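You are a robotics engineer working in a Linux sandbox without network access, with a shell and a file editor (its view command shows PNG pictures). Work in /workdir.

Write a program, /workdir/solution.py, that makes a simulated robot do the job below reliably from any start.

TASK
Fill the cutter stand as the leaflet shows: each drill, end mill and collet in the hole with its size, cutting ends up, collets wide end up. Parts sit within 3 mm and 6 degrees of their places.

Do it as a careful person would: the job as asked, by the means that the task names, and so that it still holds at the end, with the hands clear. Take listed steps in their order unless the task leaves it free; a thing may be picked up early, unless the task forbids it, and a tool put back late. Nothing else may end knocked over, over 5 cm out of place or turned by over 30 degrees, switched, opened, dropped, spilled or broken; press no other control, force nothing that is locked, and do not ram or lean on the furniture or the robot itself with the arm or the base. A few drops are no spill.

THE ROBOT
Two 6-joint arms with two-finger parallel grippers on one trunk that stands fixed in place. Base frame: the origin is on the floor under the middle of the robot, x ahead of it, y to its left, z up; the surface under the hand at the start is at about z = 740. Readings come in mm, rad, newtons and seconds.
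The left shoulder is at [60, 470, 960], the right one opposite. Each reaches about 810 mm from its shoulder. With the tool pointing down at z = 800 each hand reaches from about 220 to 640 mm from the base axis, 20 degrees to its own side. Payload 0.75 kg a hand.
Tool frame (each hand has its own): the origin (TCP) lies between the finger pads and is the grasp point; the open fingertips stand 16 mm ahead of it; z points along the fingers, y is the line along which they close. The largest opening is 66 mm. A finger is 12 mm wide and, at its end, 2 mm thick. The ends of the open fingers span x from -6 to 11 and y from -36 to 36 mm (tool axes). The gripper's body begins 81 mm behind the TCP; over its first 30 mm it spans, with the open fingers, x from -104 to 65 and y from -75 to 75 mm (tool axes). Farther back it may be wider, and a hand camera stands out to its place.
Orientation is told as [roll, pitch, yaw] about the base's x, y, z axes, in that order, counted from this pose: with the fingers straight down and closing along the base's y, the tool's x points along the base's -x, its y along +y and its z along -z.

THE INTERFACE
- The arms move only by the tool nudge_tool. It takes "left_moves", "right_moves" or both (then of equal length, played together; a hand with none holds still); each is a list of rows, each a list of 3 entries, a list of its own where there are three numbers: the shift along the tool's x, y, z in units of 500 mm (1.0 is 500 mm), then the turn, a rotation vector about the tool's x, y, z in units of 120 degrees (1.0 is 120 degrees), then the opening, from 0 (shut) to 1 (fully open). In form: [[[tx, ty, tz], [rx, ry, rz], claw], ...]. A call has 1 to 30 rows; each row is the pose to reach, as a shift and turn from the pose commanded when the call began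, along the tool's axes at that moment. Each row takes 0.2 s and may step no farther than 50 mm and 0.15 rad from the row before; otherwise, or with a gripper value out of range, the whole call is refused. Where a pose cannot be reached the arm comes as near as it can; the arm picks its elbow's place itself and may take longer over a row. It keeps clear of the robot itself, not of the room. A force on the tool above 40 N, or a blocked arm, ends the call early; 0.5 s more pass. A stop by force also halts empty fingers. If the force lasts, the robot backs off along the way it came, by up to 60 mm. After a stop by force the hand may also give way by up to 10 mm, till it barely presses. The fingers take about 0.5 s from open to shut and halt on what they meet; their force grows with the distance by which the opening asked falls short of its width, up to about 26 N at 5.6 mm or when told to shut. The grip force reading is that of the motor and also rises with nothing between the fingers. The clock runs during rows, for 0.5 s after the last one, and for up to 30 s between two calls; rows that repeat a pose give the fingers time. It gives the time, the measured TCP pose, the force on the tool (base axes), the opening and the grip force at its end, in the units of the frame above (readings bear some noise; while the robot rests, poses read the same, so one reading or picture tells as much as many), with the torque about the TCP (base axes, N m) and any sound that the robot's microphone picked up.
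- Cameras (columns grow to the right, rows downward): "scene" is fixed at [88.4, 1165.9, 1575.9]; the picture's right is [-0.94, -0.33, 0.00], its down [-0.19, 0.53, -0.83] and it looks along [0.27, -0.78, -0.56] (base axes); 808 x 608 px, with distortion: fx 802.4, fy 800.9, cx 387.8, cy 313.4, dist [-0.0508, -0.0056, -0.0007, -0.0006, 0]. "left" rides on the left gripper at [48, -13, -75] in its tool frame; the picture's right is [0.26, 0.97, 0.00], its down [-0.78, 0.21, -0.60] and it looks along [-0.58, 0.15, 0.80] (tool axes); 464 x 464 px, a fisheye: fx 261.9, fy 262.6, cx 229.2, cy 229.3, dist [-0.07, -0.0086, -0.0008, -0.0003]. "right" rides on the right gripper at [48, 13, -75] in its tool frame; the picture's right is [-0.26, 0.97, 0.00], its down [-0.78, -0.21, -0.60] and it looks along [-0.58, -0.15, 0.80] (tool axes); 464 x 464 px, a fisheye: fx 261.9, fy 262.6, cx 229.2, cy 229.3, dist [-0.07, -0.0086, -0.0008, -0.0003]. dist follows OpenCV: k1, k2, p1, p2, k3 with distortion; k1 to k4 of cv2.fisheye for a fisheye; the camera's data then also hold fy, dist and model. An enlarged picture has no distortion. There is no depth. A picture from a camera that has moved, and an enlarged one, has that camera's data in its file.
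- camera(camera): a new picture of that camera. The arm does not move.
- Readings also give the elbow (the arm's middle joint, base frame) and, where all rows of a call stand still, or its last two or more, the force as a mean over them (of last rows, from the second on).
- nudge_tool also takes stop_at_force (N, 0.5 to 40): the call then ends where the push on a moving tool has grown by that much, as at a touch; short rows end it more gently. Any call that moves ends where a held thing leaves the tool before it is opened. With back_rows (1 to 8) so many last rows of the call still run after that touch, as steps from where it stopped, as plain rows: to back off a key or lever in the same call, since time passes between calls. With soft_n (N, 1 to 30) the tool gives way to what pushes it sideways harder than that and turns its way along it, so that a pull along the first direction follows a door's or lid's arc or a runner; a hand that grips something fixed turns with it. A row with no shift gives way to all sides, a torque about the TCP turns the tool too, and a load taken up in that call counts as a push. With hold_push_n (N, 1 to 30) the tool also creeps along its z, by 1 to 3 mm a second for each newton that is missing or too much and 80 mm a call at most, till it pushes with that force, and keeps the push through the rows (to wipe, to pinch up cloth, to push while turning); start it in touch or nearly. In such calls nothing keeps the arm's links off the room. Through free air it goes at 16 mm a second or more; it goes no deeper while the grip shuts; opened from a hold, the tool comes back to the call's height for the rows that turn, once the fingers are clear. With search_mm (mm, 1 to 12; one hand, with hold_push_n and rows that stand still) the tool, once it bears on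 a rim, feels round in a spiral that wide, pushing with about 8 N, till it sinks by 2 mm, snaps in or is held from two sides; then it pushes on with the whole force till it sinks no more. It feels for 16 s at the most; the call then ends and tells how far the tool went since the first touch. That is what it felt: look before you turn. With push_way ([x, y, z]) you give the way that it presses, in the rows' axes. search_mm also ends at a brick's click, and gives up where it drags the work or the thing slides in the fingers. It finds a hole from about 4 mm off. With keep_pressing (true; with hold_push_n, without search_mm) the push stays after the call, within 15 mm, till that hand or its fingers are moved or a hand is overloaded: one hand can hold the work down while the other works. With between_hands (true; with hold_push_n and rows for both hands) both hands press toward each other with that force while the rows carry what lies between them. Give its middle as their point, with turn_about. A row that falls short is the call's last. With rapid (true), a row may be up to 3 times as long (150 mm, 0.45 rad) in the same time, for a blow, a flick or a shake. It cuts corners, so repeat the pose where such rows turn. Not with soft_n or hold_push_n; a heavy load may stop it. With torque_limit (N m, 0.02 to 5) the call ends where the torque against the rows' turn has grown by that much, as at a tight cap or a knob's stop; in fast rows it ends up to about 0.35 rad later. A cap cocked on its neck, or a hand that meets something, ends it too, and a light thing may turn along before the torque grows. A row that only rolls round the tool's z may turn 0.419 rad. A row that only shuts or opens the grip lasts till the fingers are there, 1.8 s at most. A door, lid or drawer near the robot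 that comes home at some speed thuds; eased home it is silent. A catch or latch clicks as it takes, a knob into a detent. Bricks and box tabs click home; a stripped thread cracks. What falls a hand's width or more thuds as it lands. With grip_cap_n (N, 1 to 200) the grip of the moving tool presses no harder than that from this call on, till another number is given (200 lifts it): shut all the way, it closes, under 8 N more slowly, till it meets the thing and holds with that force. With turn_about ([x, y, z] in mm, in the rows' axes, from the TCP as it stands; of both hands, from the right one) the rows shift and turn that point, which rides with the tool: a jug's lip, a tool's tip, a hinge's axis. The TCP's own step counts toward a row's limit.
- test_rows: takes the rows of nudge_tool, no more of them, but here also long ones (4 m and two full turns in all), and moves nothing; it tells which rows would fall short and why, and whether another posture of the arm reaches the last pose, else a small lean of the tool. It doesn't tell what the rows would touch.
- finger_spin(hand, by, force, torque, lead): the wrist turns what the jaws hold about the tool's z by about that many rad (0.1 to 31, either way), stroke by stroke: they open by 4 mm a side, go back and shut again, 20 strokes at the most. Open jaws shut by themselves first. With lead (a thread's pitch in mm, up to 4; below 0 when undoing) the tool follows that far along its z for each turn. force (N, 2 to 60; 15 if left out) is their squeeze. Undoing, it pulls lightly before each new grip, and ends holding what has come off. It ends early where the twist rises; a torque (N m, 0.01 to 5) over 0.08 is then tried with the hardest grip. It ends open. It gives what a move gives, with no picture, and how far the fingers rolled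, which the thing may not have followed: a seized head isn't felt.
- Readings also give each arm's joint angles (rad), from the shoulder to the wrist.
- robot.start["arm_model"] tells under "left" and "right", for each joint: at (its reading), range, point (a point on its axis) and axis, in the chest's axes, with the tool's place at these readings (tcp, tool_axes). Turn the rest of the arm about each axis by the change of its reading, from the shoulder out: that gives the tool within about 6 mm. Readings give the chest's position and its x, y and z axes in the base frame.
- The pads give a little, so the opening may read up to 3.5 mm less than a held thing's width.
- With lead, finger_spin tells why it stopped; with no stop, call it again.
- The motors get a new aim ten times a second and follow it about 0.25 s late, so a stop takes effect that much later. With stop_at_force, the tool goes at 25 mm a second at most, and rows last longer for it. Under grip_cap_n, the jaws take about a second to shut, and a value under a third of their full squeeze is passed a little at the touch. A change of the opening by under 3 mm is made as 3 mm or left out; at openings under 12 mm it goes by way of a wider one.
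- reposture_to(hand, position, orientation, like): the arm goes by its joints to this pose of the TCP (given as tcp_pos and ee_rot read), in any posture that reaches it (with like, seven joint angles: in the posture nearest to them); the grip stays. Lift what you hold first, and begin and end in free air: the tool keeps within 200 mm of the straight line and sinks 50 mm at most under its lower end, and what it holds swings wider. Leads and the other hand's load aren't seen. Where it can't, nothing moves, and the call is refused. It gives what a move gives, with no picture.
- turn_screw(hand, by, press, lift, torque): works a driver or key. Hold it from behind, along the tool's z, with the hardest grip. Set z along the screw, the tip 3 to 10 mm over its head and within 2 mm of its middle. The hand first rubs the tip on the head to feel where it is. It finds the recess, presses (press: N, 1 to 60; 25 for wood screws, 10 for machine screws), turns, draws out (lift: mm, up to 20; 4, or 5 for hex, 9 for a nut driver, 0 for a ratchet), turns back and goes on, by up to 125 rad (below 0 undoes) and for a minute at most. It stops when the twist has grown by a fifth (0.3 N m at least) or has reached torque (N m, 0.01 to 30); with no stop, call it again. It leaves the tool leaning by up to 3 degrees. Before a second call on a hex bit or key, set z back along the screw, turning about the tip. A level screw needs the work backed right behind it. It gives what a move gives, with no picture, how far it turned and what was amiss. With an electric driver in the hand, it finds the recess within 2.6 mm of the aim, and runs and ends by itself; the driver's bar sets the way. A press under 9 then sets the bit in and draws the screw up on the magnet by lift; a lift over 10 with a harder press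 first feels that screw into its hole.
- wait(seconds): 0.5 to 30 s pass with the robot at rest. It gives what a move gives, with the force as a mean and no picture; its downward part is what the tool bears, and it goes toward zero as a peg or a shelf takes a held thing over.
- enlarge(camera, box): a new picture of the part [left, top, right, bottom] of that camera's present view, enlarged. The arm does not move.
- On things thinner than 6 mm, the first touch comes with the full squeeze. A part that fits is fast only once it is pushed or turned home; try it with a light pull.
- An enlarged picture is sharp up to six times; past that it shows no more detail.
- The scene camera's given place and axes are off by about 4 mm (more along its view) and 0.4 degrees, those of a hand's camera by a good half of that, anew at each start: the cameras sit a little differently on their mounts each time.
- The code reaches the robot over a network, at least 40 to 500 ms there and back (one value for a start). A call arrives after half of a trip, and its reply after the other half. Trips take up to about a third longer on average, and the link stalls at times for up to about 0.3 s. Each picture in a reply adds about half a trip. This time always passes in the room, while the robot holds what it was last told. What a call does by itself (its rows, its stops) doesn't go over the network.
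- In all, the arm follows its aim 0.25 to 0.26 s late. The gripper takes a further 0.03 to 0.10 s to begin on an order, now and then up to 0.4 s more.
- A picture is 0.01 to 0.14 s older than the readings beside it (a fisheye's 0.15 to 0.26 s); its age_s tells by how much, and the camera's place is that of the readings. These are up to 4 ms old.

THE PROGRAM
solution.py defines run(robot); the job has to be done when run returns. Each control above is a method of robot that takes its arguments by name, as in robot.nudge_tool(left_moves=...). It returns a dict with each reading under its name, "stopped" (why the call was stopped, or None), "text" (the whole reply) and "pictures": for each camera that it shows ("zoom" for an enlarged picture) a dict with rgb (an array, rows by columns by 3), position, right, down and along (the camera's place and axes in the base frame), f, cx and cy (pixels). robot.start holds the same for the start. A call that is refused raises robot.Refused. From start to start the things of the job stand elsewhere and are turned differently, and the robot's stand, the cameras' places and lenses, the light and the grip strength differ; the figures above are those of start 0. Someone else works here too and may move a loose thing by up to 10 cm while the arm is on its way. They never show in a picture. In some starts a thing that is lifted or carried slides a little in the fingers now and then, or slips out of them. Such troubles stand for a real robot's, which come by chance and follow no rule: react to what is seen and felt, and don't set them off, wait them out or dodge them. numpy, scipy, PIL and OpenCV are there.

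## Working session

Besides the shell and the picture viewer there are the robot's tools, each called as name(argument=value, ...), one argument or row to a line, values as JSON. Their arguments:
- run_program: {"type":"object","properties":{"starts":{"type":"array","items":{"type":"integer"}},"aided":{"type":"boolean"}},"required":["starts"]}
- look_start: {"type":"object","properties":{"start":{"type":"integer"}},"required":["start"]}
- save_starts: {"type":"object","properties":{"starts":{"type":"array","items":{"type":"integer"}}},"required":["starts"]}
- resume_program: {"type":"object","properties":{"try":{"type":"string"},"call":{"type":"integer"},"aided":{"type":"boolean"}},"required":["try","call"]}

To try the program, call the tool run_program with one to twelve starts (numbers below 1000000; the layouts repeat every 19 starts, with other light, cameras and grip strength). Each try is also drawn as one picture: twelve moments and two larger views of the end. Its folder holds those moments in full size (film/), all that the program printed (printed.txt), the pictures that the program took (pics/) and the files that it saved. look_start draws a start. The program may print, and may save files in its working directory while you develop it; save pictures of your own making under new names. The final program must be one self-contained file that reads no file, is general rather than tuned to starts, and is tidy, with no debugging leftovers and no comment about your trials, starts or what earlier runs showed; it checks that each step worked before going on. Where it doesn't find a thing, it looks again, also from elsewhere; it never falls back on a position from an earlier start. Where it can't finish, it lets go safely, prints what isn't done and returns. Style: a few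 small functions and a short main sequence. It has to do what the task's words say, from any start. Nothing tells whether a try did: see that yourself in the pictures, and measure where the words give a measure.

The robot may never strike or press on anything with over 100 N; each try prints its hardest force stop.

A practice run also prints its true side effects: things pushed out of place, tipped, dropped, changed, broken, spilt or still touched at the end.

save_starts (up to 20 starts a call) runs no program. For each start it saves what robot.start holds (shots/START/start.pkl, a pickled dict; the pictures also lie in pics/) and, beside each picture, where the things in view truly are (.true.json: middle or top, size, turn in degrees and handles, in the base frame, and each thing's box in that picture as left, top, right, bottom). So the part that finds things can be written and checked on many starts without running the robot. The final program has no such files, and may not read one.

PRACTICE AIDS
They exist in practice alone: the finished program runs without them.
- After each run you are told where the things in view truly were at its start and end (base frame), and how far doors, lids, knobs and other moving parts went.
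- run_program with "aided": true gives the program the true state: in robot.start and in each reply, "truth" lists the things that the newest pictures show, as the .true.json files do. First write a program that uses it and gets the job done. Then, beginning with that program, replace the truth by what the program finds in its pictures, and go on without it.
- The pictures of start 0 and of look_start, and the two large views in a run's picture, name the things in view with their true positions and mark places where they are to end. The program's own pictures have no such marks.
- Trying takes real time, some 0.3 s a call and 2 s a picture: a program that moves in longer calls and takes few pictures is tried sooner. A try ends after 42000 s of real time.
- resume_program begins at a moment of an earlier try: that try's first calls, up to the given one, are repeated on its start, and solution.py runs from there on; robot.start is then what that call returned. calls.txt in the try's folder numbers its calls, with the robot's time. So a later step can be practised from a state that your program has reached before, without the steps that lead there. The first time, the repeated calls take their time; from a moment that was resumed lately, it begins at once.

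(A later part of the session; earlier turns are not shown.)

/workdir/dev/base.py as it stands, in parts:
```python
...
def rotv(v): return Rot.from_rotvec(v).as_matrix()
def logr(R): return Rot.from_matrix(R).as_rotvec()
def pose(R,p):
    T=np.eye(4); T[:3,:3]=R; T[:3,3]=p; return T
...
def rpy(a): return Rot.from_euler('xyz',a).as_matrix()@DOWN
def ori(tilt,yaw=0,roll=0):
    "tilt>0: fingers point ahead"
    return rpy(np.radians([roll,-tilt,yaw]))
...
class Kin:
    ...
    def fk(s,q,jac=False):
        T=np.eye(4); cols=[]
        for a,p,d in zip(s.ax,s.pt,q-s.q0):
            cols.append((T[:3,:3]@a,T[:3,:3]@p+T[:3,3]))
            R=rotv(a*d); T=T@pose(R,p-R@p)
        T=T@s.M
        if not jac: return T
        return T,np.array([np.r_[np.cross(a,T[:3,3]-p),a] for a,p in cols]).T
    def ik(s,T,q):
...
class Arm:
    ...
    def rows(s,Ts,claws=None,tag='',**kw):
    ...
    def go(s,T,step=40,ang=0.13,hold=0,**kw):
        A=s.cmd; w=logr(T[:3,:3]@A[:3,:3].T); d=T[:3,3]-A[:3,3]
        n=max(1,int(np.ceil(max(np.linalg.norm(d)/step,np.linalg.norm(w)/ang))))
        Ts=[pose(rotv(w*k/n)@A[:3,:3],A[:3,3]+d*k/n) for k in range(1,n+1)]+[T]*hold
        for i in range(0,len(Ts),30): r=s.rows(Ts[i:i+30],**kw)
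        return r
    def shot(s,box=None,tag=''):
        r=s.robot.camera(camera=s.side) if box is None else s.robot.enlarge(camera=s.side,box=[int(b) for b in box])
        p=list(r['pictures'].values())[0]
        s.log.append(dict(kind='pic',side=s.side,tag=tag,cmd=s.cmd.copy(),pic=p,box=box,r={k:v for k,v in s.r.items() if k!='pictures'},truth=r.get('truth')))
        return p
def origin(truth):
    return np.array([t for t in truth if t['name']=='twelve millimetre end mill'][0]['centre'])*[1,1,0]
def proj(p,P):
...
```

```bash
cd /workdir; cat > dev/geo.py <<'EOF'
from base import *
import cv2
from scipy.optimize import least_squares
from scipy.ndimage import map_coordinates
OS=np.array([-39,183,754.])
HOLES=[(57,111-37*i,50,6+i) for i in range(7)]+[(7,105-42*i,36,6+2*i) for i in range(6)]+[(-43,105-42*i,22,6+2*i) for i in range(6)]
def moved(p,dx,c=None):
    R=rotv(dx[3:]); c=p['position'] if c is None else c
    return dict(p,position=R@(p['position']-c)+c+dx[:3],**{k:R@p[k] for k in('right','down','along')})
def sample(p,P,img=None):
    img=p['rgb'] if img is None else img
    u=proj(p,P.reshape(-1,3)).astype(np.float32).reshape(P.shape[:-1]+(2,))
    return cv2.remap(img,u[...,0],u[...,1],cv2.INTER_CUBIC)
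def ortho(p,S,res=6):
    x=75-(np.arange(150*res)+.5)/res; y=135-(np.arange(270*res)+.5)/res
    X,Y=np.meshgrid(x,y,indexing='ij'); Z=np.where(X>25,50,np.where(X>-25,36,22))
    return sample(p,np.dstack([X,Y,Z])+S)
EOF
python3 - <<'EOF'
import sys; sys.path.insert(0,'dev')
from geo import *; from mont import mont
c={k:np.array(v) for k,v in json.load(open('runs/002_start4/pics/002_zoom.json')).items()}
c['rgb']=cv2.imread('runs/002_start4/pics/002_zoom.png')[:,:,::-1].copy()
S=np.array([448,-103,0])+OS
U=np.array([(129,171),(217,169),(304,168),(392,166),(480,164),(567,163),(655,161),(145,294),(244,292),(344,290),(444,288),(544,286),(644,284),(146,415),(246,413),(346,411),(446,409),(546,408),(646,406)])
H=np.array(HOLES)[:,:3]
s=least_squares(lambda x:np.r_[(proj(moved(c,x),H+S)-U).ravel(),x/[3,3,3,.005,.005,.005]],np.zeros(6)); print(s.x,s.fun.std())
c=moved(c,s.x); pickle.dump((c,S),open('dev/ref4.pkl','wb'))
O=ortho(c,S); cv2.imwrite('v/a.png',O[:,:,::-1])
g=c['rgb'].astype(np.float32).mean(2)
r=np.arange(2,17,.125); 
for h in HOLES:
    a=np.radians(np.r_[70:110:4,250:290:4]); P=np.dstack([h[0]+np.outer(np.cos(a),r),h[1]+np.outer(np.sin(a),r),np.full((len(a),len(r)),h[2])])+S
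    v=sample(c,P,g); out=[]
    for half in (v[:10].mean(0),v[10:].mean(0)):
        d=np.gradient(half); pk=[i for i in range(1,len(d)-1) if abs(d[i])>1.2 and abs(d[i])>=abs(d[i-1]) and abs(d[i])>abs(d[i+1])]
        out.append([(float(r[i]),round(float(d[i]),1)) for i in pk])
    print(h[3],out)
EOF
```

```text
[-0.861 -0.434  0.933 -0.001 -0.     0.002] 0.5448304795106936
6 [[(2.75, -6.4), (3.375, 18.3), (4.125, -5.1), (4.875, 6.6)], [(2.25, -5.5), (3.0, 15.0), (3.625, -6.4), (4.125, 15.3), (4.875, -3.5)]]
7 [[(3.125, -4.5), (3.875, 20.5), (4.5, -3.6), (5.375, 3.1)], [(2.875, -5.4), (3.5, 13.3), (4.125, -6.5), (4.75, 16.3), (5.5, -3.8)]]
8 [[(3.75, -4.4), (4.375, 17.5), (5.125, -5.1), (5.875, 6.2)], [(3.375, -6.4), (4.0, 16.4), (4.75, -6.5), (5.25, 14.6), (6.0, -3.2)]]
9 [[(4.125, -4.5), (4.875, 18.8), (5.5, -4.1), (6.25, 4.6)], [(4.0, -5.7), (4.5, 16.8), (5.25, -6.7), (5.875, 14.9), (6.625, -2.9)]]
10 [[(4.625, -4.6), (5.375, 19.3), (6.0, -6.2), (6.625, 6.5), (7.25, -1.3)], [(3.5, -1.2), (4.5, -4.8), (5.125, 20.6), (5.875, -6.4), (6.375, 13.8), (7.25, -2.4)]]
11 [[(5.125, -4.5), (5.75, 22.9), (6.375, -4.8), (7.125, 5.6)], [(5.0, -3.3), (5.625, 18.7), (6.375, -6.8), (7.0, 16.0), (7.75, -2.3)]]
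12 [[(5.5, -6.5), (6.25, 20.7), (6.875, -7.6), (7.5, 8.5), (8.125, -1.7)], [(5.5, -4.1), (6.125, 16.7), (6.875, -5.9), (7.625, 14.5), (8.375, -1.7)]]
6 [[(2.75, -4.7), (3.375, 20.9), (4.0, -5.9), (4.875, 6.3)], [(2.375, -5.8), (2.875, 14.9), (3.625, -4.6), (4.125, 15.9), (5.0, -3.0)]]
8 [[(3.75, -5.7), (4.375, 19.3), (5.125, -3.4), (5.875, 3.8)], [(2.75, -1.2), (3.375, -3.4), (4.125, 15.3), (4.625, -8.0), (5.25, 14.3), (6.0, -2.8)]]
10 [[(4.625, -2.7), (5.375, 16.7), (6.0, -3.8), (6.75, 5.2)], [(4.375, -3.3), (5.125, 13.9), (5.625, -5.4), (6.375, 15.9), (7.0, -3.6)]]
12 [[(5.625, -4.9), (6.25, 15.8), (7.0, -4.8), (7.625, 6.4), (8.375, -1.9)], [(5.375, -3.0), (6.125, 14.1), (6.75, -4.5), (7.375, 14.3), (8.0, -3.1)]]
14 [[(6.625, -3.7), (7.25, 17.9), (8.0, -4.0), (8.625, 6.5), (9.25, -1.3)], [(6.625, -3.3), (7.125, 17.8), (7.875, -6.3), (8.5, 16.8), (9.25, -2.6)]]
16 [[(7.5, -4.0), (8.25, 18.8), (8.875, -5.0), (9.5, 8.0), (10.125, -2.3)], [(7.625, -2.6), (8.25, 18.9), (8.875, -6.5), (9.625, 15.8), (10.375, -2.2)]]
6 [[(5.125, 1.3), (5.75, -1.3), (7.25, -2.2), (10.625, 1.8), (11.625, 7.3), (12.375, -1.2), (13.125, 4.1)], [(10.25, -1.5), (11.375, 10.5), (11.875, -5.0), (12.5, 13.9), (13.125, -3.5)]]
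8 [[(5.75, 1.9), (6.5, -1.6), (10.625, 2.1), (11.625, 7.2), (12.5, -1.3), (13.125, 4.4)], [(8.125, -1.3), (11.25, 7.2), (11.875, -3.8), (12.625, 13.7), (13.25, -3.6)]]
10 [[(10.75, 1.9), (11.75, 7.6), (12.25, -1.9), (13.125, 5.2)], [(11.375, 7.8), (12.0, -3.4), (12.625, 12.4), (13.25, -2.5)]]
12 [[(6.25, 1.7), (6.875, -2.2), (10.5, 1.4), (11.625, 8.2), (12.25, -2.7), (13.0, 5.4)], [(8.0, -1.3), (8.375, -1.3), (11.5, 10.8), (12.125, -5.5), (12.75, 15.9), (13.375, -3.3)]]
14 [[(11.5, 7.8), (12.125, -3.2), (12.875, 8.1), (13.5, -1.7)], [(7.5, -1.6), (10.875, -1.4), (11.5, 11.3), (12.125, -6.3), (12.75, 16.5), (13.5, -2.6)]]
16 [[(10.5, 2.7), (11.5, 8.6), (12.125, -2.3), (12.75, 7.4)], [(6.875, -1.7), (7.25, -1.7), (7.875, -1.5), (8.625, -1.4), (10.875, -3.1), (11.5, 13.0), (12.25, -5.9), (12.875, 14.4), (13.625, -2.9)]]
```

View /workdir/v/a.png

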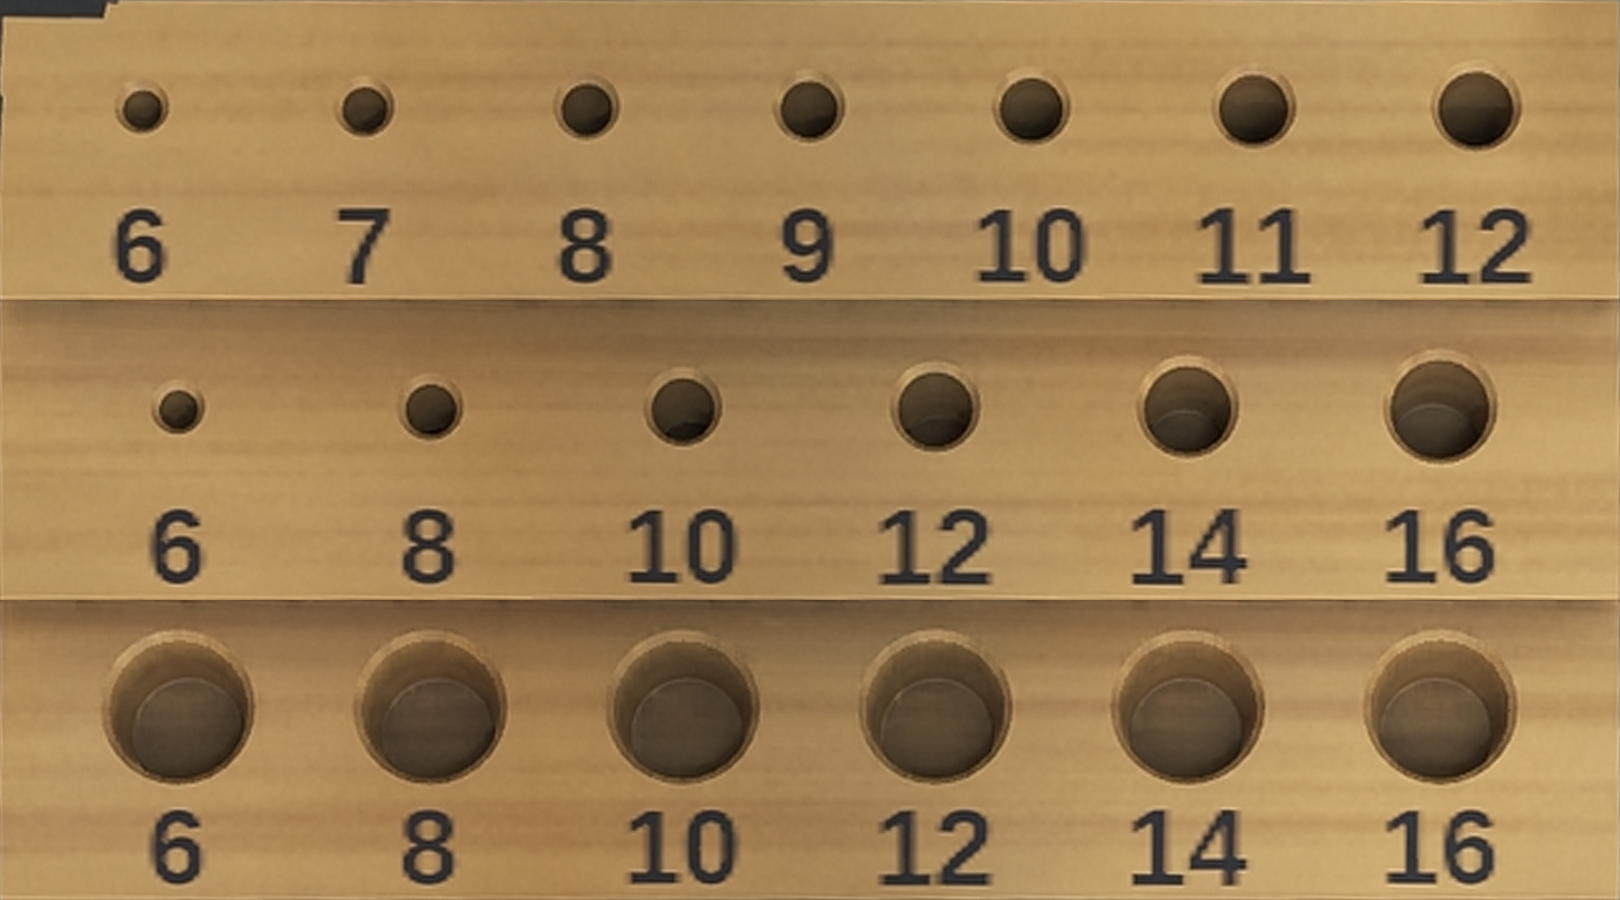

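```bash
cd /workdir; python3 - <<'EOF'
import sys; sys.path.insert(0,'dev')
from geo import *; from mont import mont
c,S=pickle.load(open('dev/ref4.pkl','rb'))
# refine the reference camera on the bore rims (1.3 mm under the top)
g=c['rgb'].astype(np.float32)[...,0]
for it in range(3):
    P0=[];U=[];N=[]
    for h in HOLES[:13]:
        r=h[3]/2+.2+np.arange(-.6,.61,.05)
        for a in np.radians(np.arange(0,360,10)):
            if np.cos(a)<-.5: continue
            n=np.array([np.cos(a),np.sin(a),0]); P=np.array(h[:3])-[0,0,1.3]+np.outer(r,n)+S
            v=sample(c,P[None],g)[0]; d=np.gradient(cv2.GaussianBlur(v[None],(0,0),2)[0]); i=d.argmax()
            if 0<i<len(r)-1:
                u=proj(c,P[[i,0,-1]]); t=u[2]-u[1]; P0.append(P[len(r)//2]);U.append(u[0]);N.append(t/np.linalg.norm(t))
    P0,U,N=map(np.array,(P0,U,N))
    def f(x):
        p=moved(c,x[:6]); return np.r_[((proj(p,P0)-U)*N).sum(1)/.3+x[6],x[:6]/[1,1,1,.001,.001,.002]]
    s=least_squares(f,np.zeros(7),loss='soft_l1'); c=moved(c,s.x[:6]); print(s.x,s.fun.std())
pickle.dump((c,S),open('dev/ref4b.pkl','wb'))
def patch(x,y,z,w,h,res):
    X,Y=np.meshgrid(x+(h*res/2-.5-np.arange(h*res))/res,y+(w*res/2-.5-np.arange(w*res))/res,indexing='ij')
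    v=sample(c,np.dstack([X,Y,X*0+z])+S,g); return np.clip((np.percentile(v,75)-v)/(np.percentile(v,75)-np.percentile(v,6)),0,1)
G={}
for h in HOLES:
    t=str(h[3])
    for i,ch in enumerate(t):
        p=patch(h[0]-23,h[1]+(len(t)-1-2*i)*4.8,h[2],10,14,8); m=p>.5
        G.setdefault(ch,[]).append(p); yy,xx=np.nonzero(m); print(h,ch,round((yy.mean()-55.5)/8,2),round((xx.mean()-39.5)/8,2))
B={k:cv2.resize(np.mean(v,0),(20,28),interpolation=cv2.INTER_AREA)>.5 for k,v in G.items()}
H={k:''.join('%05x'%int(''.join('1' if b else '0' for b in row),2) for row in v) for k,v in sorted(B.items())}
json.dump(H,open('dev/glyphs.json','w'))
cv2.imwrite('v/a.png',cv2.resize(np.hstack([v for k,v in sorted(B.items())]).astype(np.uint8)*255,None,fx=5,fy=5,interpolation=0))
EOF
```

```text
[ 0.32  -0.425 -2.136  0.    -0.    -0.     0.117] 0.67224356343035
[ 0.031 -0.117 -0.225  0.    -0.     0.     0.16 ] 0.30780473592422347
[-0.053 -0.101 -0.045  0.    -0.     0.     0.162] 0.32247704113918996
(57, 111, 50, 6) 6 0.39 -0.43
(57, 74, 50, 7) 7 -1.24 0.16
(57, 37, 50, 8) 8 0.28 -0.24
(57, 0, 50, 9) 9 0.05 -0.1
(57, -37, 50, 10) 1 0.92 -0.18
(57, -37, 50, 10) 0 0.2 -0.07
(57, -74, 50, 11) 1 0.97 -0.27
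(57, -74, 50, 11) 1 1.02 0.13
(57, -111, 50, 12) 1 1.08 -0.34
(57, -111, 50, 12) 2 0.58 0.01
(7, 105, 36, 6) 6 0.39 -0.28
(7, 63, 36, 8) 8 0.27 -0.24
(7, 21, 36, 10) 1 0.92 -0.2
(7, 21, 36, 10) 0 0.23 -0.03
(7, -21, 36, 12) 1 1.15 -0.3
(7, -21, 36, 12) 2 0.64 0.09
(7, -63, 36, 14) 1 1.1 -0.38
(7, -63, 36, 14) 4 0.51 0.69
(7, -105, 36, 16) 1 1.04 -0.23
(7, -105, 36, 16) 6 0.39 -0.16
(-43, 105, 22, 6) 6 0.34 -0.31
(-43, 63, 22, 8) 8 0.18 -0.26
(-43, 21, 22, 10) 1 0.87 -0.23
(-43, 21, 22, 10) 0 0.14 -0.08
(-43, -21, 22, 12) 1 1.03 -0.28
(-43, -21, 22, 12) 2 0.65 0.09
(-43, -63, 22, 14) 1 1.06 -0.45
(-43, -63, 22, 14) 4 0.56 0.65
(-43, -105, 22, 16) 1 1.04 -0.25
(-43, -105, 22, 16) 6 0.41 -0.16
```

```bash
cd /workdir; cat > dev/loc.py <<'EOF'
from geo import *
GL={k:np.array([[int(b) for b in '{:020b}'.format(int(v[i:i+5],16))] for i in range(0,140,5)],np.float32) for k,v in json.load(open('/workdir/dev/glyphs.json')).items()}
def label(n):
    t=str(n); im=np.zeros((32,10+20*len(t)),np.float32)
    for i,ch in enumerate(t):
        x=5+20*i+(0 if len(t)==1 else .4-.8*i)
        im+=cv2.warpAffine(GL[ch],np.float32([[1,0,x],[0,1,2]]),im.shape[::-1])
    return cv2.GaussianBlur(1-im,(0,0),1.0)
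LAB={n:label(n) for n in (6,7,8,9,10,11,12,14,16)}
def campose(p): 
    return pose(Rot.from_matrix(np.array([p['right'],p['down'],p['along']]).T).as_matrix(),p['position'])
def withpose(p,T): return dict(p,position=T[:3,3],right=T[:3,0],down=T[:3,1],along=T[:3,2])
def grid(c,nx,ny,res):
    X,Y=np.meshgrid(c[0]+(nx/2-.5-np.arange(nx))/res,c[1]+(ny/2-.5-np.arange(ny))/res,indexing='ij')
    return np.dstack([X,Y,X*0+c[2]])
def peak(m):
    i,j=np.unravel_index(m.argmax(),m.shape)
    if not(0<i<m.shape[0]-1 and 0<j<m.shape[1]-1): return None
    f=lambda a,b,c:.5*(a-c)/(a-2*b+c-1e-9)
    return np.array([i+f(*m[i-1:i+2,j]),j+f(*m[i,j-1:j+2])]),m[i,j]
def match(p,S,margin,g):
    out=[]
    for h in HOLES:
        c=np.array([h[0]-23,h[1],h[2]])+S; t=LAB[h[3]]; m=int(2*margin)
        u=proj(p,c)[0]
        if not(5<u[0]<p['rgb'].shape[1]-5 and 5<u[1]<p['rgb'].shape[0]-5): continue
        v=sample(p,grid(c,t.shape[0]+2*m,t.shape[1]+2*m,2),g)
        pk=peak(cv2.matchTemplate(v,t,cv2.TM_CCOEFF_NORMED))
        if pk and pk[1]>.6: out.append((c,proj(p,c+np.r_[(m-pk[0])/2,0])[0],pk[1],(m-pk[0])/2))
    return out
def locate(p,S,margins=(30,12,4,2)):
    g=p['rgb'][...,0].astype(np.float32); p0=p; x=np.zeros(6)
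    for m in margins:
        ms=match(p,S,m,g)
        if m>10 and len(ms)>3:
            D=np.array([a[3] for a in ms]); k=(np.linalg.norm(D[:,None]-D[None],axis=2)<m*.35); ms=[a for a,ok in zip(ms,k[k.sum(1).argmax()]) if ok]
        if len(ms)<3: return None,0,0
        P=np.array([a[0] for a in ms]); U=np.array([a[1] for a in ms])
        s=least_squares(lambda x:np.r_[(proj(moved(p0,x),P)-U).ravel()/.3,x/[15,15,15,.1,.1,.1]],x,loss='cauchy' if m<10 else 'soft_l1',f_scale=2)
        x=s.x; p=moved(p0,x)
    return p,len(ms),np.median(np.abs(s.fun[:-6]))*.3
EOF
python3 - <<'EOF'
import sys; sys.path.insert(0,'dev')
from loc import *
for run in ['003_start9','003_start6']:
  d=pickle.load(open(f'runs/{run}/log.pkl','rb'))
  for e in d['log']:
    if e['kind']=='pic':
        p,n,r=locate(e['pic'],d['o']+OS)
        if p is None: print('-');continue
        A=campose(e['pic']);B=campose(p); s=e['side']; T=pose(rpy(e['r'][s+'_ee_rot']),e['r'][s+'_tcp_pos']); Tt=B@inv(A)@T
        print(s[0],'z' if e['box'] else 'f',n,round(r,2),'dcam',(B[:3,3]-A[:3,3]).round(1),'dtcp',(Tt[:3,3]-T[:3,3]).round(1),'dw',np.degrees(logr(B[:3,:3]@A[:3,:3].T)).round(2),'tool',np.degrees(logr(T[:3,:3].T@Tt[:3,:3])).round(2))
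EOF
```

```text
l f 16 0.07 dcam [-1.9  1.9  7.9] dtcp [-4.6  1.2  6.1] dw [-2.05  1.62  2.48] tool [ 2.06  1.62 -2.47]
l z 17 0.04 dcam [-1.5  1.5  7.6] dtcp [-4.4  0.8  5.7] dw [-2.05  1.75  2.46] tool [ 2.06  1.75 -2.45]
l f 15 0.04 dcam [-1.2  1.   7.7] dtcp [-4.2  0.7  5.9] dw [-1.97  1.67  2.89] tool [ 2.    1.73 -2.84]
l z 13 0.03 dcam [-1.1  0.8  7.5] dtcp [-4.2  0.4  5.6] dw [-2.01  1.73  2.89] tool [ 2.04  1.78 -2.84]
l f 12 0.05 dcam [1.6 1.1 9.6] dtcp [-1.6 -0.3  8.7] dw [-1.54  1.7   2.88] tool [ 2.42  1.7  -2.19]
l z 8 0.03 dcam [1.7 0.8 9.4] dtcp [-1.7 -0.6  8.4] dw [-1.55  1.76  2.91] tool [ 2.44  1.76 -2.23]
l f 14 0.06 dcam [-4.5  1.4  2.8] dtcp [-6.7  4.4 -0. ] dw [-2.33  1.6   3.52] tool [ 0.28  1.67 -4.19]
l z 9 0.04 dcam [-4.4  1.5  2.6] dtcp [-6.6  4.4 -0.3] dw [-2.4   1.63  3.45] tool [ 0.37  1.7  -4.16]
l f 7 0.09 dcam [-5.2  3.4 -0.4] dtcp [-6.7  7.9 -3.2] dw [-2.49  1.41  3.57] tool [-0.8   1.37 -4.29]
l z 5 0.18 dcam [-5.1  2.9 -0.1] dtcp [-6.6  7.6 -3. ] dw [-2.33  1.52  3.66] tool [-0.98  1.48 -4.24]
l f 12 0.09 dcam [-4.2  2.9  0.2] dtcp [-5.8  6.8 -3.3] dw [-2.42  1.87  3.22] tool [-0.58  1.88 -3.98]
l z 6 0.04 dcam [-4.   2.8  0.3] dtcp [-5.6  6.7 -3.4] dw [-2.46  2.01  3.16] tool [-0.51  2.02 -3.97]
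l f 7 0.07 dcam [-3.8  4.3  1.4] dtcp [-3.9  8.2 -1.6] dw [-2.65  2.4   3.21] tool [ 0.07  1.41 -4.6 ]
l z 5 0.11 dcam [-3.8  4.7  1.8] dtcp [-4.1  7.8 -1.4] dw [-2.74  2.57  2.75] tool [ 0.49  1.54 -4.37]
l f 5 0.02 dcam [-1.9 -0.7  6.1] dtcp [-3.7 -0.3  5.1] dw [-2.06  0.62  3.87] tool [ 2.07  0.6  -3.87]
-
-
-
r f 3 0.0 dcam [ 0.1 -3.2  0.6] dtcp [ 0.9 -1.6  0.9] dw [ 1.01 -0.56  0.22] tool [-1.01 -0.56 -0.22]
-
r f 4 0.01 dcam [-0.5 -0.7  2.3] dtcp [-0.2  0.1  2.4] dw [ 0.63 -0.27 -0.08] tool [-0.63 -0.27  0.08]
-
-
-
r f 16 0.06 dcam [-0.3 -0.5  0.3] dtcp [-0.4  0.7  1. ] dw [ 0.81 -0.25  0.41] tool [-0.71 -0.62 -0.06]
r z 13 0.09 dcam [ 0.  -0.6  0.6] dtcp [-0.1  0.5  1. ] dw [ 0.76 -0.05  0.39] tool [-0.74 -0.42 -0.02]
l f 15 0.04 dcam [-0.1 -2.3  0.2] dtcp [0.5 1.7 1.4] dw [ 1.97 -0.76  1.59] tool [-1.97 -0.74 -1.6 ]
l z 17 0.04 dcam [ 0.4 -2.7 -0. ] dtcp [0.8 1.3 1. ] dw [ 1.99 -0.63  1.58] tool [-1.99 -0.61 -1.59]
l f 15 0.04 dcam [ 0.2 -2.1  0.5] dtcp [0.5 1.6 1.4] dw [ 1.92 -0.53  1.42] tool [-1.91 -0.52 -1.43]
l z 13 0.03 dcam [ 0.2 -2.4  0.3] dtcp [0.5 1.4 1.2] dw [ 1.92 -0.47  1.42] tool [-1.92 -0.46 -1.43]
l f 12 0.04 dcam [ 1.3 -2.   1. ] dtcp [1.5 2.2 1.8] dw [ 2.59 -0.23  0.93] tool [-2.12 -0.21 -1.75]
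l z 7 0.03 dcam [ 0.8 -2.5  0.7] dtcp [1.  1.8 1.5] dw [ 2.63 -0.33  0.95] tool [-2.15 -0.32 -1.79]
l f 13 0.07 dcam [ 0.7 -2.6 -0.4] dtcp [ 1.3 -0.1  1.5] dw [ 0.79 -1.25  1.44] tool [-1.4  -1.24 -0.88]
l z 8 0.05 dcam [ 0.8 -2.6 -0.4] dtcp [ 1.3 -0.2  1.4] dw [ 0.75 -1.19  1.39] tool [-1.34 -1.17 -0.85]
l f 6 0.06 dcam [ 2.3 -4.7  0.2] dtcp [ 2.6 -3.2  2.9] dw [-0.14 -1.8   1.  ] tool [-0.6  -1.81 -0.79]
l z 4 0.03 dcam [ 0.9 -3.  -2.4] dtcp [ 1.7 -2.6  2.3] dw [-0.69 -3.12  0.34] tool [ 0.26 -3.12 -0.71]
l f 9 0.06 dcam [ 1.  -3.9 -0.5] dtcp [ 1.4 -2.1  2.6] dw [-0.11 -2.1   1.18] tool [-0.75 -2.1  -0.92]
l z 5 0.04 dcam [ 0.9 -3.7 -0.5] dtcp [ 1.3 -2.2  2.6] dw [-0.21 -2.07  1.02] tool [-0.56 -2.07 -0.88]
l f 6 0.06 dcam [-0.7 -2.7 -1. ] dtcp [ 0.2 -0.7  1.2] dw [-0.2  -1.38  1.39] tool [-1.19 -1.36 -0.8 ]
l z 3 0.0 dcam [ 1.3 -0.8  3.1] dtcp [ 1.2 -0.1  2. ] dw [-0.66  0.85  0.65] tool [ 0.19  0.59 -1.1 ]
-
-
-
-
r f 3 0.03 dcam [-4.2  4.5  2.3] dtcp [-1.7  5.1  3.8] dw [ 1.76 -2.18 -1.92] tool [-1.77 -2.21  1.88]
-
r f 5 0.02 dcam [-4.8  6.1  2.1] dtcp [-3.   7.2  3. ] dw [ 2.16 -1.7  -2.1 ] tool [-2.18 -1.71  2.08]
-
-
-
r f 16 0.06 dcam [-10.4   6.8   3.6] dtcp [-9.7  8.3  6. ] dw [ 3.48 -0.46 -0.68] tool [-2.09 -2.12  1.99]
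r z 15 0.06 dcam [-9.9  6.8  4.1] dtcp [-9.4  8.3  6.1] dw [ 3.4  -0.21 -0.73] tool [-2.11 -1.86  2.06]
```

```bash
cd /workdir; cat > solution.py <<'EOF'
import sys; sys.path.insert(0,'/workdir/dev')
from base import *
def run(robot):
    log=[]; o=origin(robot.start['truth']); rng=np.random.default_rng(1)
    L=Arm(robot,'left',log); R=Arm(robot,'right',log)
    L.go(pose(ori(0),[300,450,1100])); R.go(pose(ori(0),[300,-450,1100]))
    for A,n,sg in((L,36,1),(R,20,-1)):
        k=0
        while k<n:
            t=rng.uniform(-25,60); y=rng.uniform(-50,25)*sg; ro=rng.uniform(-15,15); Rm=ori(t,y,ro)
            look=Rm@np.array([-.2,0,1]); look[2]=min(look[2],-.6); z=rng.uniform(870,950)
            p=o+[-50+rng.uniform(-30,30),183+rng.uniform(-110,110),790]+look/look[2]*(z-790)
            T=pose(Rm,p); q,e=A.kin.ik(T,A.q())
            if e>.1 or q[2]<.35 or abs(q[3])>1.3 or p[0]>o[0]-10 or q[4]<.3: continue
            A.go(T,hold=3,tag='cal'); A.shot(tag='cal'); k+=1
        if A is L:
            T=pose(ori(55,-10),o+[-30,220,880]); A.go(T,hold=3)
            for i in range(4):
                A.r=robot.wait(seconds=1); log.append(dict(kind='move',side='left',tag='wait',cmd=A.cmd.copy(),r=A.r))
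            for ax in range(3):
                for d in [2]*6+[-2]*12+[2]*6:
                    T=T.copy(); T[ax,3]+=d; A.go(T,tag='step%d'%ax)
                    if ax==1: A.shot(tag='step')
            for amp in (0.03,0.02,0.03,0.02,0.04,0.04):
                T=pose(ori(55,-10),o+[-30,220,880]+rng.uniform(-15,15,3)); A.go(T,hold=2,tag='pre')
                q,e=A.kin.ik(T,A.q()); sgn=np.array([1,1,-1,1,1,-1])
                A.rows([A.kin.fk(q+sgn*amp*(1-i/10)*(-1)**i) for i in range(11) for _ in range(2)],tag='dither%.2f'%amp)
        A.go(pose(ori(0),[300,450*sg,1100]))
    pickle.dump(dict(log=log,o=o,start=robot.start),open('log.pkl','wb'))
EOF
```

```text
(no output)
```

run_program(
  starts=[9,8],
  aided=true,
)

```text
start 9: the program ran to its end; ended at 274 s after 229 calls; force stops 0; side effects: none; picture: runs/004_start9/film.png
truly, at the start (base frame, mm): six millimetre collet middle [280.0, -310.0, 771.0], turned -90.0 degrees; eight millimetre collet middle [345.0, -245.0, 771.0], turned -90.0 degrees; ten millimetre collet middle [280.0, -180.0, 771.0], turned -90.0 degrees; twelve millimetre collet middle [539.0, -259.0, 771.0], turned -30.0 degrees; fourteen millimetre collet middle [325.0, -138.0, 771.0], turned -109.0 degrees; sixteen millimetre collet middle [267.0, -120.0, 771.0], turned 152.0 degrees; six millimetre end mill middle [448.0, -193.0, 770.0], turned -90.0 degrees; eight millimetre end mill middle [448.0, -353.0, 772.0], turned -90.0 degrees; ten millimetre end mill middle [448.0, -273.0, 773.0], turned -90.0 degrees; twelve millimetre end mill middle [448.0, -153.0, 774.0], turned -90.0 degrees; fourteen millimetre end mill middle [448.0, -313.0, 776.0], turned -90.0 degrees; sixteen millimetre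 end mill middle [448.0, -233.0, 777.0], turned -90.0 degrees; six millimetre jobber drill middle [364.0, 383.0, 770.0], turned -90.0 degrees; seven millimetre jobber drill middle [369.0, 243.0, 771.0], turned -90.0 degrees; eight millimetre jobber drill middle [372.0, 313.0, 772.0], turned -90.0 degrees; nine millimetre jobber drill middle [374.0, 418.0, 772.0], turned -90.0 degrees
truly, at the end (base frame, mm): six millimetre collet middle [280.0, -310.0, 771.0], turned -90.0 degrees; eight millimetre collet middle [345.0, -245.0, 771.0], turned -90.0 degrees; ten millimetre collet middle [280.0, -180.0, 771.0], turned -90.0 degrees; twelve millimetre collet middle [539.0, -259.0, 771.0], turned -30.0 degrees; fourteen millimetre collet middle [325.0, -138.0, 771.0], turned -109.0 degrees; sixteen millimetre collet middle [267.0, -120.0, 771.0], turned 152.0 degrees; six millimetre end mill middle [448.0, -193.0, 770.0], turned -90.0 degrees; eight millimetre end mill middle [448.0, -353.0, 772.0], turned -90.0 degrees; ten millimetre end mill middle [448.0, -273.0, 773.0], turned -90.0 degrees; twelve millimetre end mill middle [448.0, -153.0, 774.0], turned -90.0 degrees; fourteen millimetre end mill middle [448.0, -313.0, 776.0], turned -90.0 degrees; sixteen millimetre end mill middle [448.0, -233.0, 777.0], turned -90.0 degrees; six millimetre jobber drill middle [364.0, 383.0, 770.0], turned -90.0 degrees; seven millimetre jobber drill middle [369.0, 243.0, 771.0], turned -90.0 degrees; eight millimetre jobber drill middle [372.0, 313.0, 772.0], turned -90.0 degrees; nine millimetre jobber drill middle [374.0, 418.0, 772.0], turned -90.0 degrees

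start 8: the program ran to its end; ended at 278 s after 229 calls; force stops 0; side effects: none; picture: runs/004_start8/film.png
truly, at the start (base frame, mm): six millimetre collet middle [567.0, -324.0, 771.0], turned -64.0 degrees; eight millimetre collet middle [358.0, -334.0, 771.0], turned 31.0 degrees; ten millimetre collet middle [332.0, -180.0, 771.0], turned -173.0 degrees; twelve millimetre collet middle [572.0, -398.0, 771.0], turned -39.0 degrees; fourteen millimetre collet middle [570.0, -137.0, 771.0], turned -168.0 degrees; sixteen millimetre collet middle [302.0, -297.0, 771.0], turned -78.0 degrees; six millimetre end mill middle [498.0, -243.0, 770.0], turned -90.0 degrees; eight millimetre end mill middle [498.0, -403.0, 772.0], turned -90.0 degrees; ten millimetre end mill middle [498.0, -323.0, 773.0], turned -90.0 degrees; twelve millimetre end mill middle [498.0, -203.0, 774.0], turned -90.0 degrees; fourteen millimetre end mill middle [498.0, -363.0, 776.0], turned -90.0 degrees; sixteen millimetre end mill middle [498.0, -283.0, 777.0], turned -90.0 degrees; six millimetre jobber drill middle [414.0, 333.0, 770.0], turned -90.0 degrees; seven millimetre jobber drill middle [419.0, 193.0, 771.0], turned -90.0 degrees; eight millimetre jobber drill middle [422.0, 263.0, 772.0], turned -90.0 degrees; nine millimetre jobber drill middle [424.0, 368.0, 772.0], turned -90.0 degrees
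truly, at the end (base frame, mm): six millimetre collet middle [567.0, -324.0, 771.0], turned -64.0 degrees; eight millimetre collet middle [358.0, -334.0, 771.0], turned 31.0 degrees; ten millimetre collet middle [332.0, -180.0, 771.0], turned -173.0 degrees; twelve millimetre collet middle [572.0, -398.0, 771.0], turned -39.0 degrees; fourteen millimetre collet middle [570.0, -137.0, 771.0], turned -168.0 degrees; sixteen millimetre collet middle [302.0, -297.0, 771.0], turned -78.0 degrees; six millimetre end mill middle [498.0, -243.0, 770.0], turned -90.0 degrees; eight millimetre end mill middle [498.0, -403.0, 772.0], turned -90.0 degrees; ten millimetre end mill middle [498.0, -323.0, 773.0], turned -90.0 degrees; twelve millimetre end mill middle [498.0, -203.0, 774.0], turned -90.0 degrees; fourteen millimetre end mill middle [498.0, -363.0, 776.0], turned -90.0 degrees; sixteen millimetre end mill middle [498.0, -283.0, 777.0], turned -90.0 degrees; six millimetre jobber drill middle [414.0, 333.0, 770.0], turned -90.0 degrees; seven millimetre jobber drill middle [419.0, 193.0, 771.0], turned -90.0 degrees; eight millimetre jobber drill middle [422.0, 263.0, 772.0], turned -90.0 degrees; nine millimetre jobber drill middle [424.0, 368.0, 772.0], turned -90.0 degrees
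```

```bash
cd /workdir; python3 - <<'EOF'
import sys; sys.path.insert(0,'dev')
from base import *
for run in ['004_start9']:
  d=pickle.load(open(f'runs/{run}/log.pkl','rb'))
  K={s:Kin(d['start']['arm_model'][s]) for s in ['left','right']}
  for e in d['log']:
    if e['kind']=='move' and e['tag'] not in('','cal','step0'):
        s=e['side']; r=e['r']; T=pose(rpy(r[s+'_ee_rot']),r[s+'_tcp_pos']); q=np.array(r[s+'_joint angles'])[J]
        qc,err=K[s].ik(e['cmd'],q); qr,_=K[s].ik(T,q)
        print(e['tag'],T[:3,3],'dp',(T[:3,3]-e['cmd'][:3,3]).round(1),'dq',((qr-qc)*1000).round().astype(int),'F',r[s+'_wrist_force'])
EOF
```

```text
wait [423.1  67.1 885.3] dp [5.1 0.1 5.3] dq [-8 -4 -9 -6  1 -1] F [1.6, -1.8, 3.5]
wait [422.8  67.1 885.3] dp [4.8 0.1 5.3] dq [-8 -4 -8 -6  0 -1] F [0.5, -0.4, 3.3]
wait [422.6  67.1 885. ] dp [4.6 0.1 5. ] dq [-8 -5 -6 -7 -2 -1] F [0.6, 0.3, 3.1]
wait [422.6  67.3 884.7] dp [4.6 0.3 4.7] dq [-8 -4 -7 -6  0 -2] F [0.3, -0.2, 2.1]
step1 [417.1  67.7 877.1] dp [-0.9 -1.3 -2.9] dq [ 3  8 -3 -4  2  3] F [0.4, -3.1, -1.4]
step1 [417.3  67.5 877.3] dp [-0.7 -3.5 -2.7] dq [ 5 12 -9 -6  2  1] F [2.9, -7.4, -1.6]
step1 [417.9  70.7 874.4] dp [-0.1 -2.3 -5.6] dq [ 3 17 -9 -5  1 -1] F [3.9, -9.0, -4.6]
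step1 [416.9  72.3 873.8] dp [-1.1 -2.7 -6.2] dq [ 5 18 -8 -4  2 -2] F [4.3, -9.5, -5.0]
step1 [417.2  74.3 874.5] dp [-0.8 -2.7 -5.5] dq [ 4 16 -7 -5  0 -3] F [4.6, -10.7, -4.9]
step1 [417.7  76.2 874.1] dp [-0.3 -2.8 -5.9] dq [ 3 18 -9 -6 -1 -2] F [3.5, -9.8, -4.4]
step1 [417.7  76.6 873.9] dp [-0.3 -0.4 -6.1] dq [  0  13   1 -13  -4   5] F [2.8, -6.4, -3.6]
step1 [417.4  76.8 873.5] dp [-0.6  1.8 -6.5] dq [ -2   9   8 -15  -5  12] F [-0.6, 3.3, -1.6]
step1 [418.6  74.9 875.9] dp [ 0.6  1.9 -4.1] dq [-4  5  6 -9 -5  7] F [-1.8, 4.6, -1.5]
step1 [419.8  73.4 878.4] dp [ 1.8  2.4 -1.6] dq [ -6   1   6 -10  -4   9] F [-2.7, 5.8, -0.5]
step1 [420.6  72.4 880.2] dp [2.6 3.4 0.2] dq [ -8  -4   8 -11  -5  10] F [-3.2, 8.7, 0.5]
step1 [421.5  70.9 882.2] dp [3.5 3.9 2.2] dq [-10  -8   8 -11  -5   9] F [-3.4, 9.6, 1.1]
step1 [420.7  68.3 881.6] dp [2.7 3.3 1.6] dq [-7 -6  6 -8 -1 10] F [-4.1, 9.5, 2.0]
step1 [421.1  66.5 881.6] dp [3.1 3.5 1.6] dq [-9 -6  6 -6 -2  6] F [-3.2, 8.8, 1.9]
step1 [420.9  64.8 881.4] dp [2.9 3.8 1.4] dq [-8 -6  7 -8 -2  8] F [-3.9, 8.9, 2.1]
step1 [421.1  62.4 881.6] dp [3.1 3.4 1.6] dq [-8 -5  5 -6 -2  6] F [-2.9, 9.0, 2.3]
step1 [421.   60.  882.2] dp [3.  3.  2.2] dq [-8 -6  4 -4 -1  4] F [-3.2, 8.6, 2.1]
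step1 [420.9  58.2 882.1] dp [2.9 3.2 2.1] dq [-8 -7  6 -7 -3  6] F [-3.1, 9.5, 1.3]
step1 [420.9  58.  882.1] dp [2.9 1.  2.1] dq [-6 -2 -3 -1 -1  0] F [0.1, 2.5, 1.7]
step1 [420.8  58.2 881.7] dp [ 2.8 -0.8  1.7] dq [-4  2 -7 -7  0  1] F [2.2, -4.4, 2.0]
step1 [420.   59.9 879.5] dp [ 2.  -1.1 -0.5] dq [-2  7 -8 -4  2 -2] F [3.1, -6.1, -0.8]
step1 [418.9  61.4 877.1] dp [ 0.9 -1.6 -2.9] dq [ 0 11 -8 -5  1 -2] F [4.2, -8.0, -1.7]
step1 [418.1  62.5 875.6] dp [ 0.1 -2.5 -4.4] dq [ 3 15 -9 -6  1 -1] F [3.2, -8.6, -2.5]
step1 [416.9  64.7 873.6] dp [-1.1 -2.3 -6.4] dq [ 4 17 -6 -6  1 -1] F [4.4, -9.5, -4.3]
step2 [417.1  64.8 875.2] dp [-0.9 -2.2 -6.8] dq [  4  18  -5 -10   0   7] F [2.3, -7.9, -6.8]
step2 [417.1  65.3 876.3] dp [-0.9 -1.7 -7.7] dq [ 3 19 -5 -8  0  7] F [2.5, -6.4, -5.7]
step2 [416.8  65.4 877.5] dp [-1.2 -1.6 -8.5] dq [ 4 20 -3 -9 -1 11] F [2.8, -5.9, -5.8]
step2 [416.7  65.5 880.1] dp [-1.3 -1.5 -7.9] dq [ 4 18 -3 -8 -1 11] F [1.8, -5.8, -6.3]
step2 [416.7  65.5 882.2] dp [-1.3 -1.5 -7.8] dq [  4  18  -1 -14  -2  15] F [3.2, -7.5, -5.2]
step2 [416.6  65.8 883.6] dp [-1.4 -1.2 -8.4] dq [  3  17   1 -14  -5  13] F [1.9, -5.4, -4.7]
step2 [416.8  65.7 884. ] dp [-1.2 -1.3 -6. ] dq [ 3 13 -1 -9 -2  5] F [2.3, -6.6, -2.7]
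step2 [417.2  65.3 884.6] dp [-0.8 -1.7 -3.4] dq [ 3  9 -2 -8 -1  1] F [1.0, -4.7, -1.8]
step2 [417.4  65.2 884.8] dp [-0.6 -1.8 -1.2] dq [ 2  5 -3 -3 -1 -3] F [0.9, -2.1, -0.4]
step2 [417.7  64.6 885.5] dp [-0.3 -2.4  1.5] dq [ 2  0 -3 -6 -2  1] F [0.7, -2.6, 1.3]
step2 [418.   64.5 885.8] dp [ 0.  -2.5  3.8] dq [ 2 -4 -4 -4  0 -3] F [-1.8, 0.0, 3.1]
step2 [418.6  64.1 886.2] dp [ 0.6 -2.9  6.2] dq [ 2 -7 -6 -6  2 -1] F [-0.4, -0.2, 3.8]
step2 [418.7  64.3 884. ] dp [ 0.7 -2.7  6. ] dq [ 2 -7 -6 -3  1 -3] F [-1.2, -0.9, 4.4]
step2 [418.8  64.3 882.1] dp [ 0.8 -2.7  6.1] dq [ 1 -7 -6 -3  1 -4] F [-0.7, -1.4, 4.9]
step2 [418.8  64.2 880.2] dp [ 0.8 -2.8  6.2] dq [ 1 -7 -6 -2  1 -4] F [-1.0, -0.8, 4.2]
step2 [418.8  64.1 878.1] dp [ 0.8 -2.9  6.1] dq [ 2 -7 -7 -2  1 -4] F [-0.6, -1.0, 4.2]
step2 [419.1  64.  876.3] dp [ 1.1 -3.   6.3] dq [ 1 -7 -8 -1  1 -6] F [-0.3, -2.3, 4.4]
step2 [418.9  63.8 874.4] dp [ 0.9 -3.2  6.4] dq [ 2 -7 -8  0  1 -6] F [-0.3, -0.9, 3.5]
step2 [418.9  63.9 874.1] dp [ 0.9 -3.1  4.1] dq [ 2 -2 -7 -7  1  3] F [-0.6, -1.2, 2.0]
step2 [418.6  64.5 873.3] dp [ 0.6 -2.5  1.3] dq [ 1  2 -5 -9  0  9] F [0.0, -2.7, -0.2]
step2 [418.4  65.1 872.8] dp [ 0.4 -1.9 -1.2] dq [ 1  6 -4 -9 -2  8] F [-0.2, -1.4, -1.8]
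step2 [418.1  65.6 872.3] dp [ 0.1 -1.4 -3.7] dq [ 1 11 -4 -9 -2  8] F [2.2, -4.6, -4.1]
step2 [417.9  65.8 871.9] dp [-0.1 -1.2 -6.1] dq [  1  15  -3 -11  -3  12] F [4.6, -6.1, -4.9]
step2 [417.6  66.2 872.1] dp [-0.4 -0.8 -7.9] dq [  1  18  -2 -10  -3  10] F [3.0, -5.8, -5.6]
pre [422.5  56.4 884.9] dp [-2.9  0.6 -4.3] dq [  4   3  11 -12  -2  15] F [-3.4, 5.5, -1.3]
dither0.03 [426.5  56.9 884.9] dp [ 1.1  1.1 -4.3] dq [-3  9  0 -5 -2  2] F [0.9, -1.7, -1.4]
pre [427.3  55.3 886.8] dp [-0.6 -2.   3. ] dq [ 4 -2 -4 -3  5  0] F [-0.6, -1.1, 2.7]
dither0.02 [429.1  57.9 881.8] dp [ 1.2  0.6 -2. ] dq [-2  6 -5  6  1 -3] F [-0.2, -2.0, -0.9]
pre [411.7  60.1 873.2] dp [ 2.8  0.8 -6.6] dq [ -6  18 -11   8   0 -12] F [5.4, -9.3, -5.3]
dither0.03 [410.   61.1 876.7] dp [ 1.1  1.8 -3.1] dq [-2  7  1 -6  3  7] F [-1.9, 3.4, -1.9]
pre [419.1  65.2 877.2] dp [ 0.4 -1.2 -4. ] dq [ 2 13 -6 -8  4 12] F [2.4, -5.8, -3.1]
dither0.02 [420.2  66.3 878.9] dp [ 1.5 -0.1 -2.3] dq [-2  8 -3 -9 -1  8] F [1.9, -4.1, -2.3]
pre [413.3  77.1 866.3] dp [ 3.9  1.7 -7. ] dq [-9 18 -7 -5 -4 -2] F [5.9, -8.2, -5.2]
dither0.04 [409.3  76.  870.9] dp [-0.1  0.6 -2.4] dq [ 0  5  2 -6  1  7] F [-1.1, 1.2, -2.0]
pre [428.8  67.7 876.5] dp [-1.6  0.2  2.4] dq [ 3 -8  7 -4  3  5] F [-5.1, 8.7, 2.7]
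dither0.04 [430.7  68.5 870.4] dp [ 0.3  1.  -3.7] dq [ 0  8 -1  0  4  0] F [-0.7, 1.9, -1.1]
```

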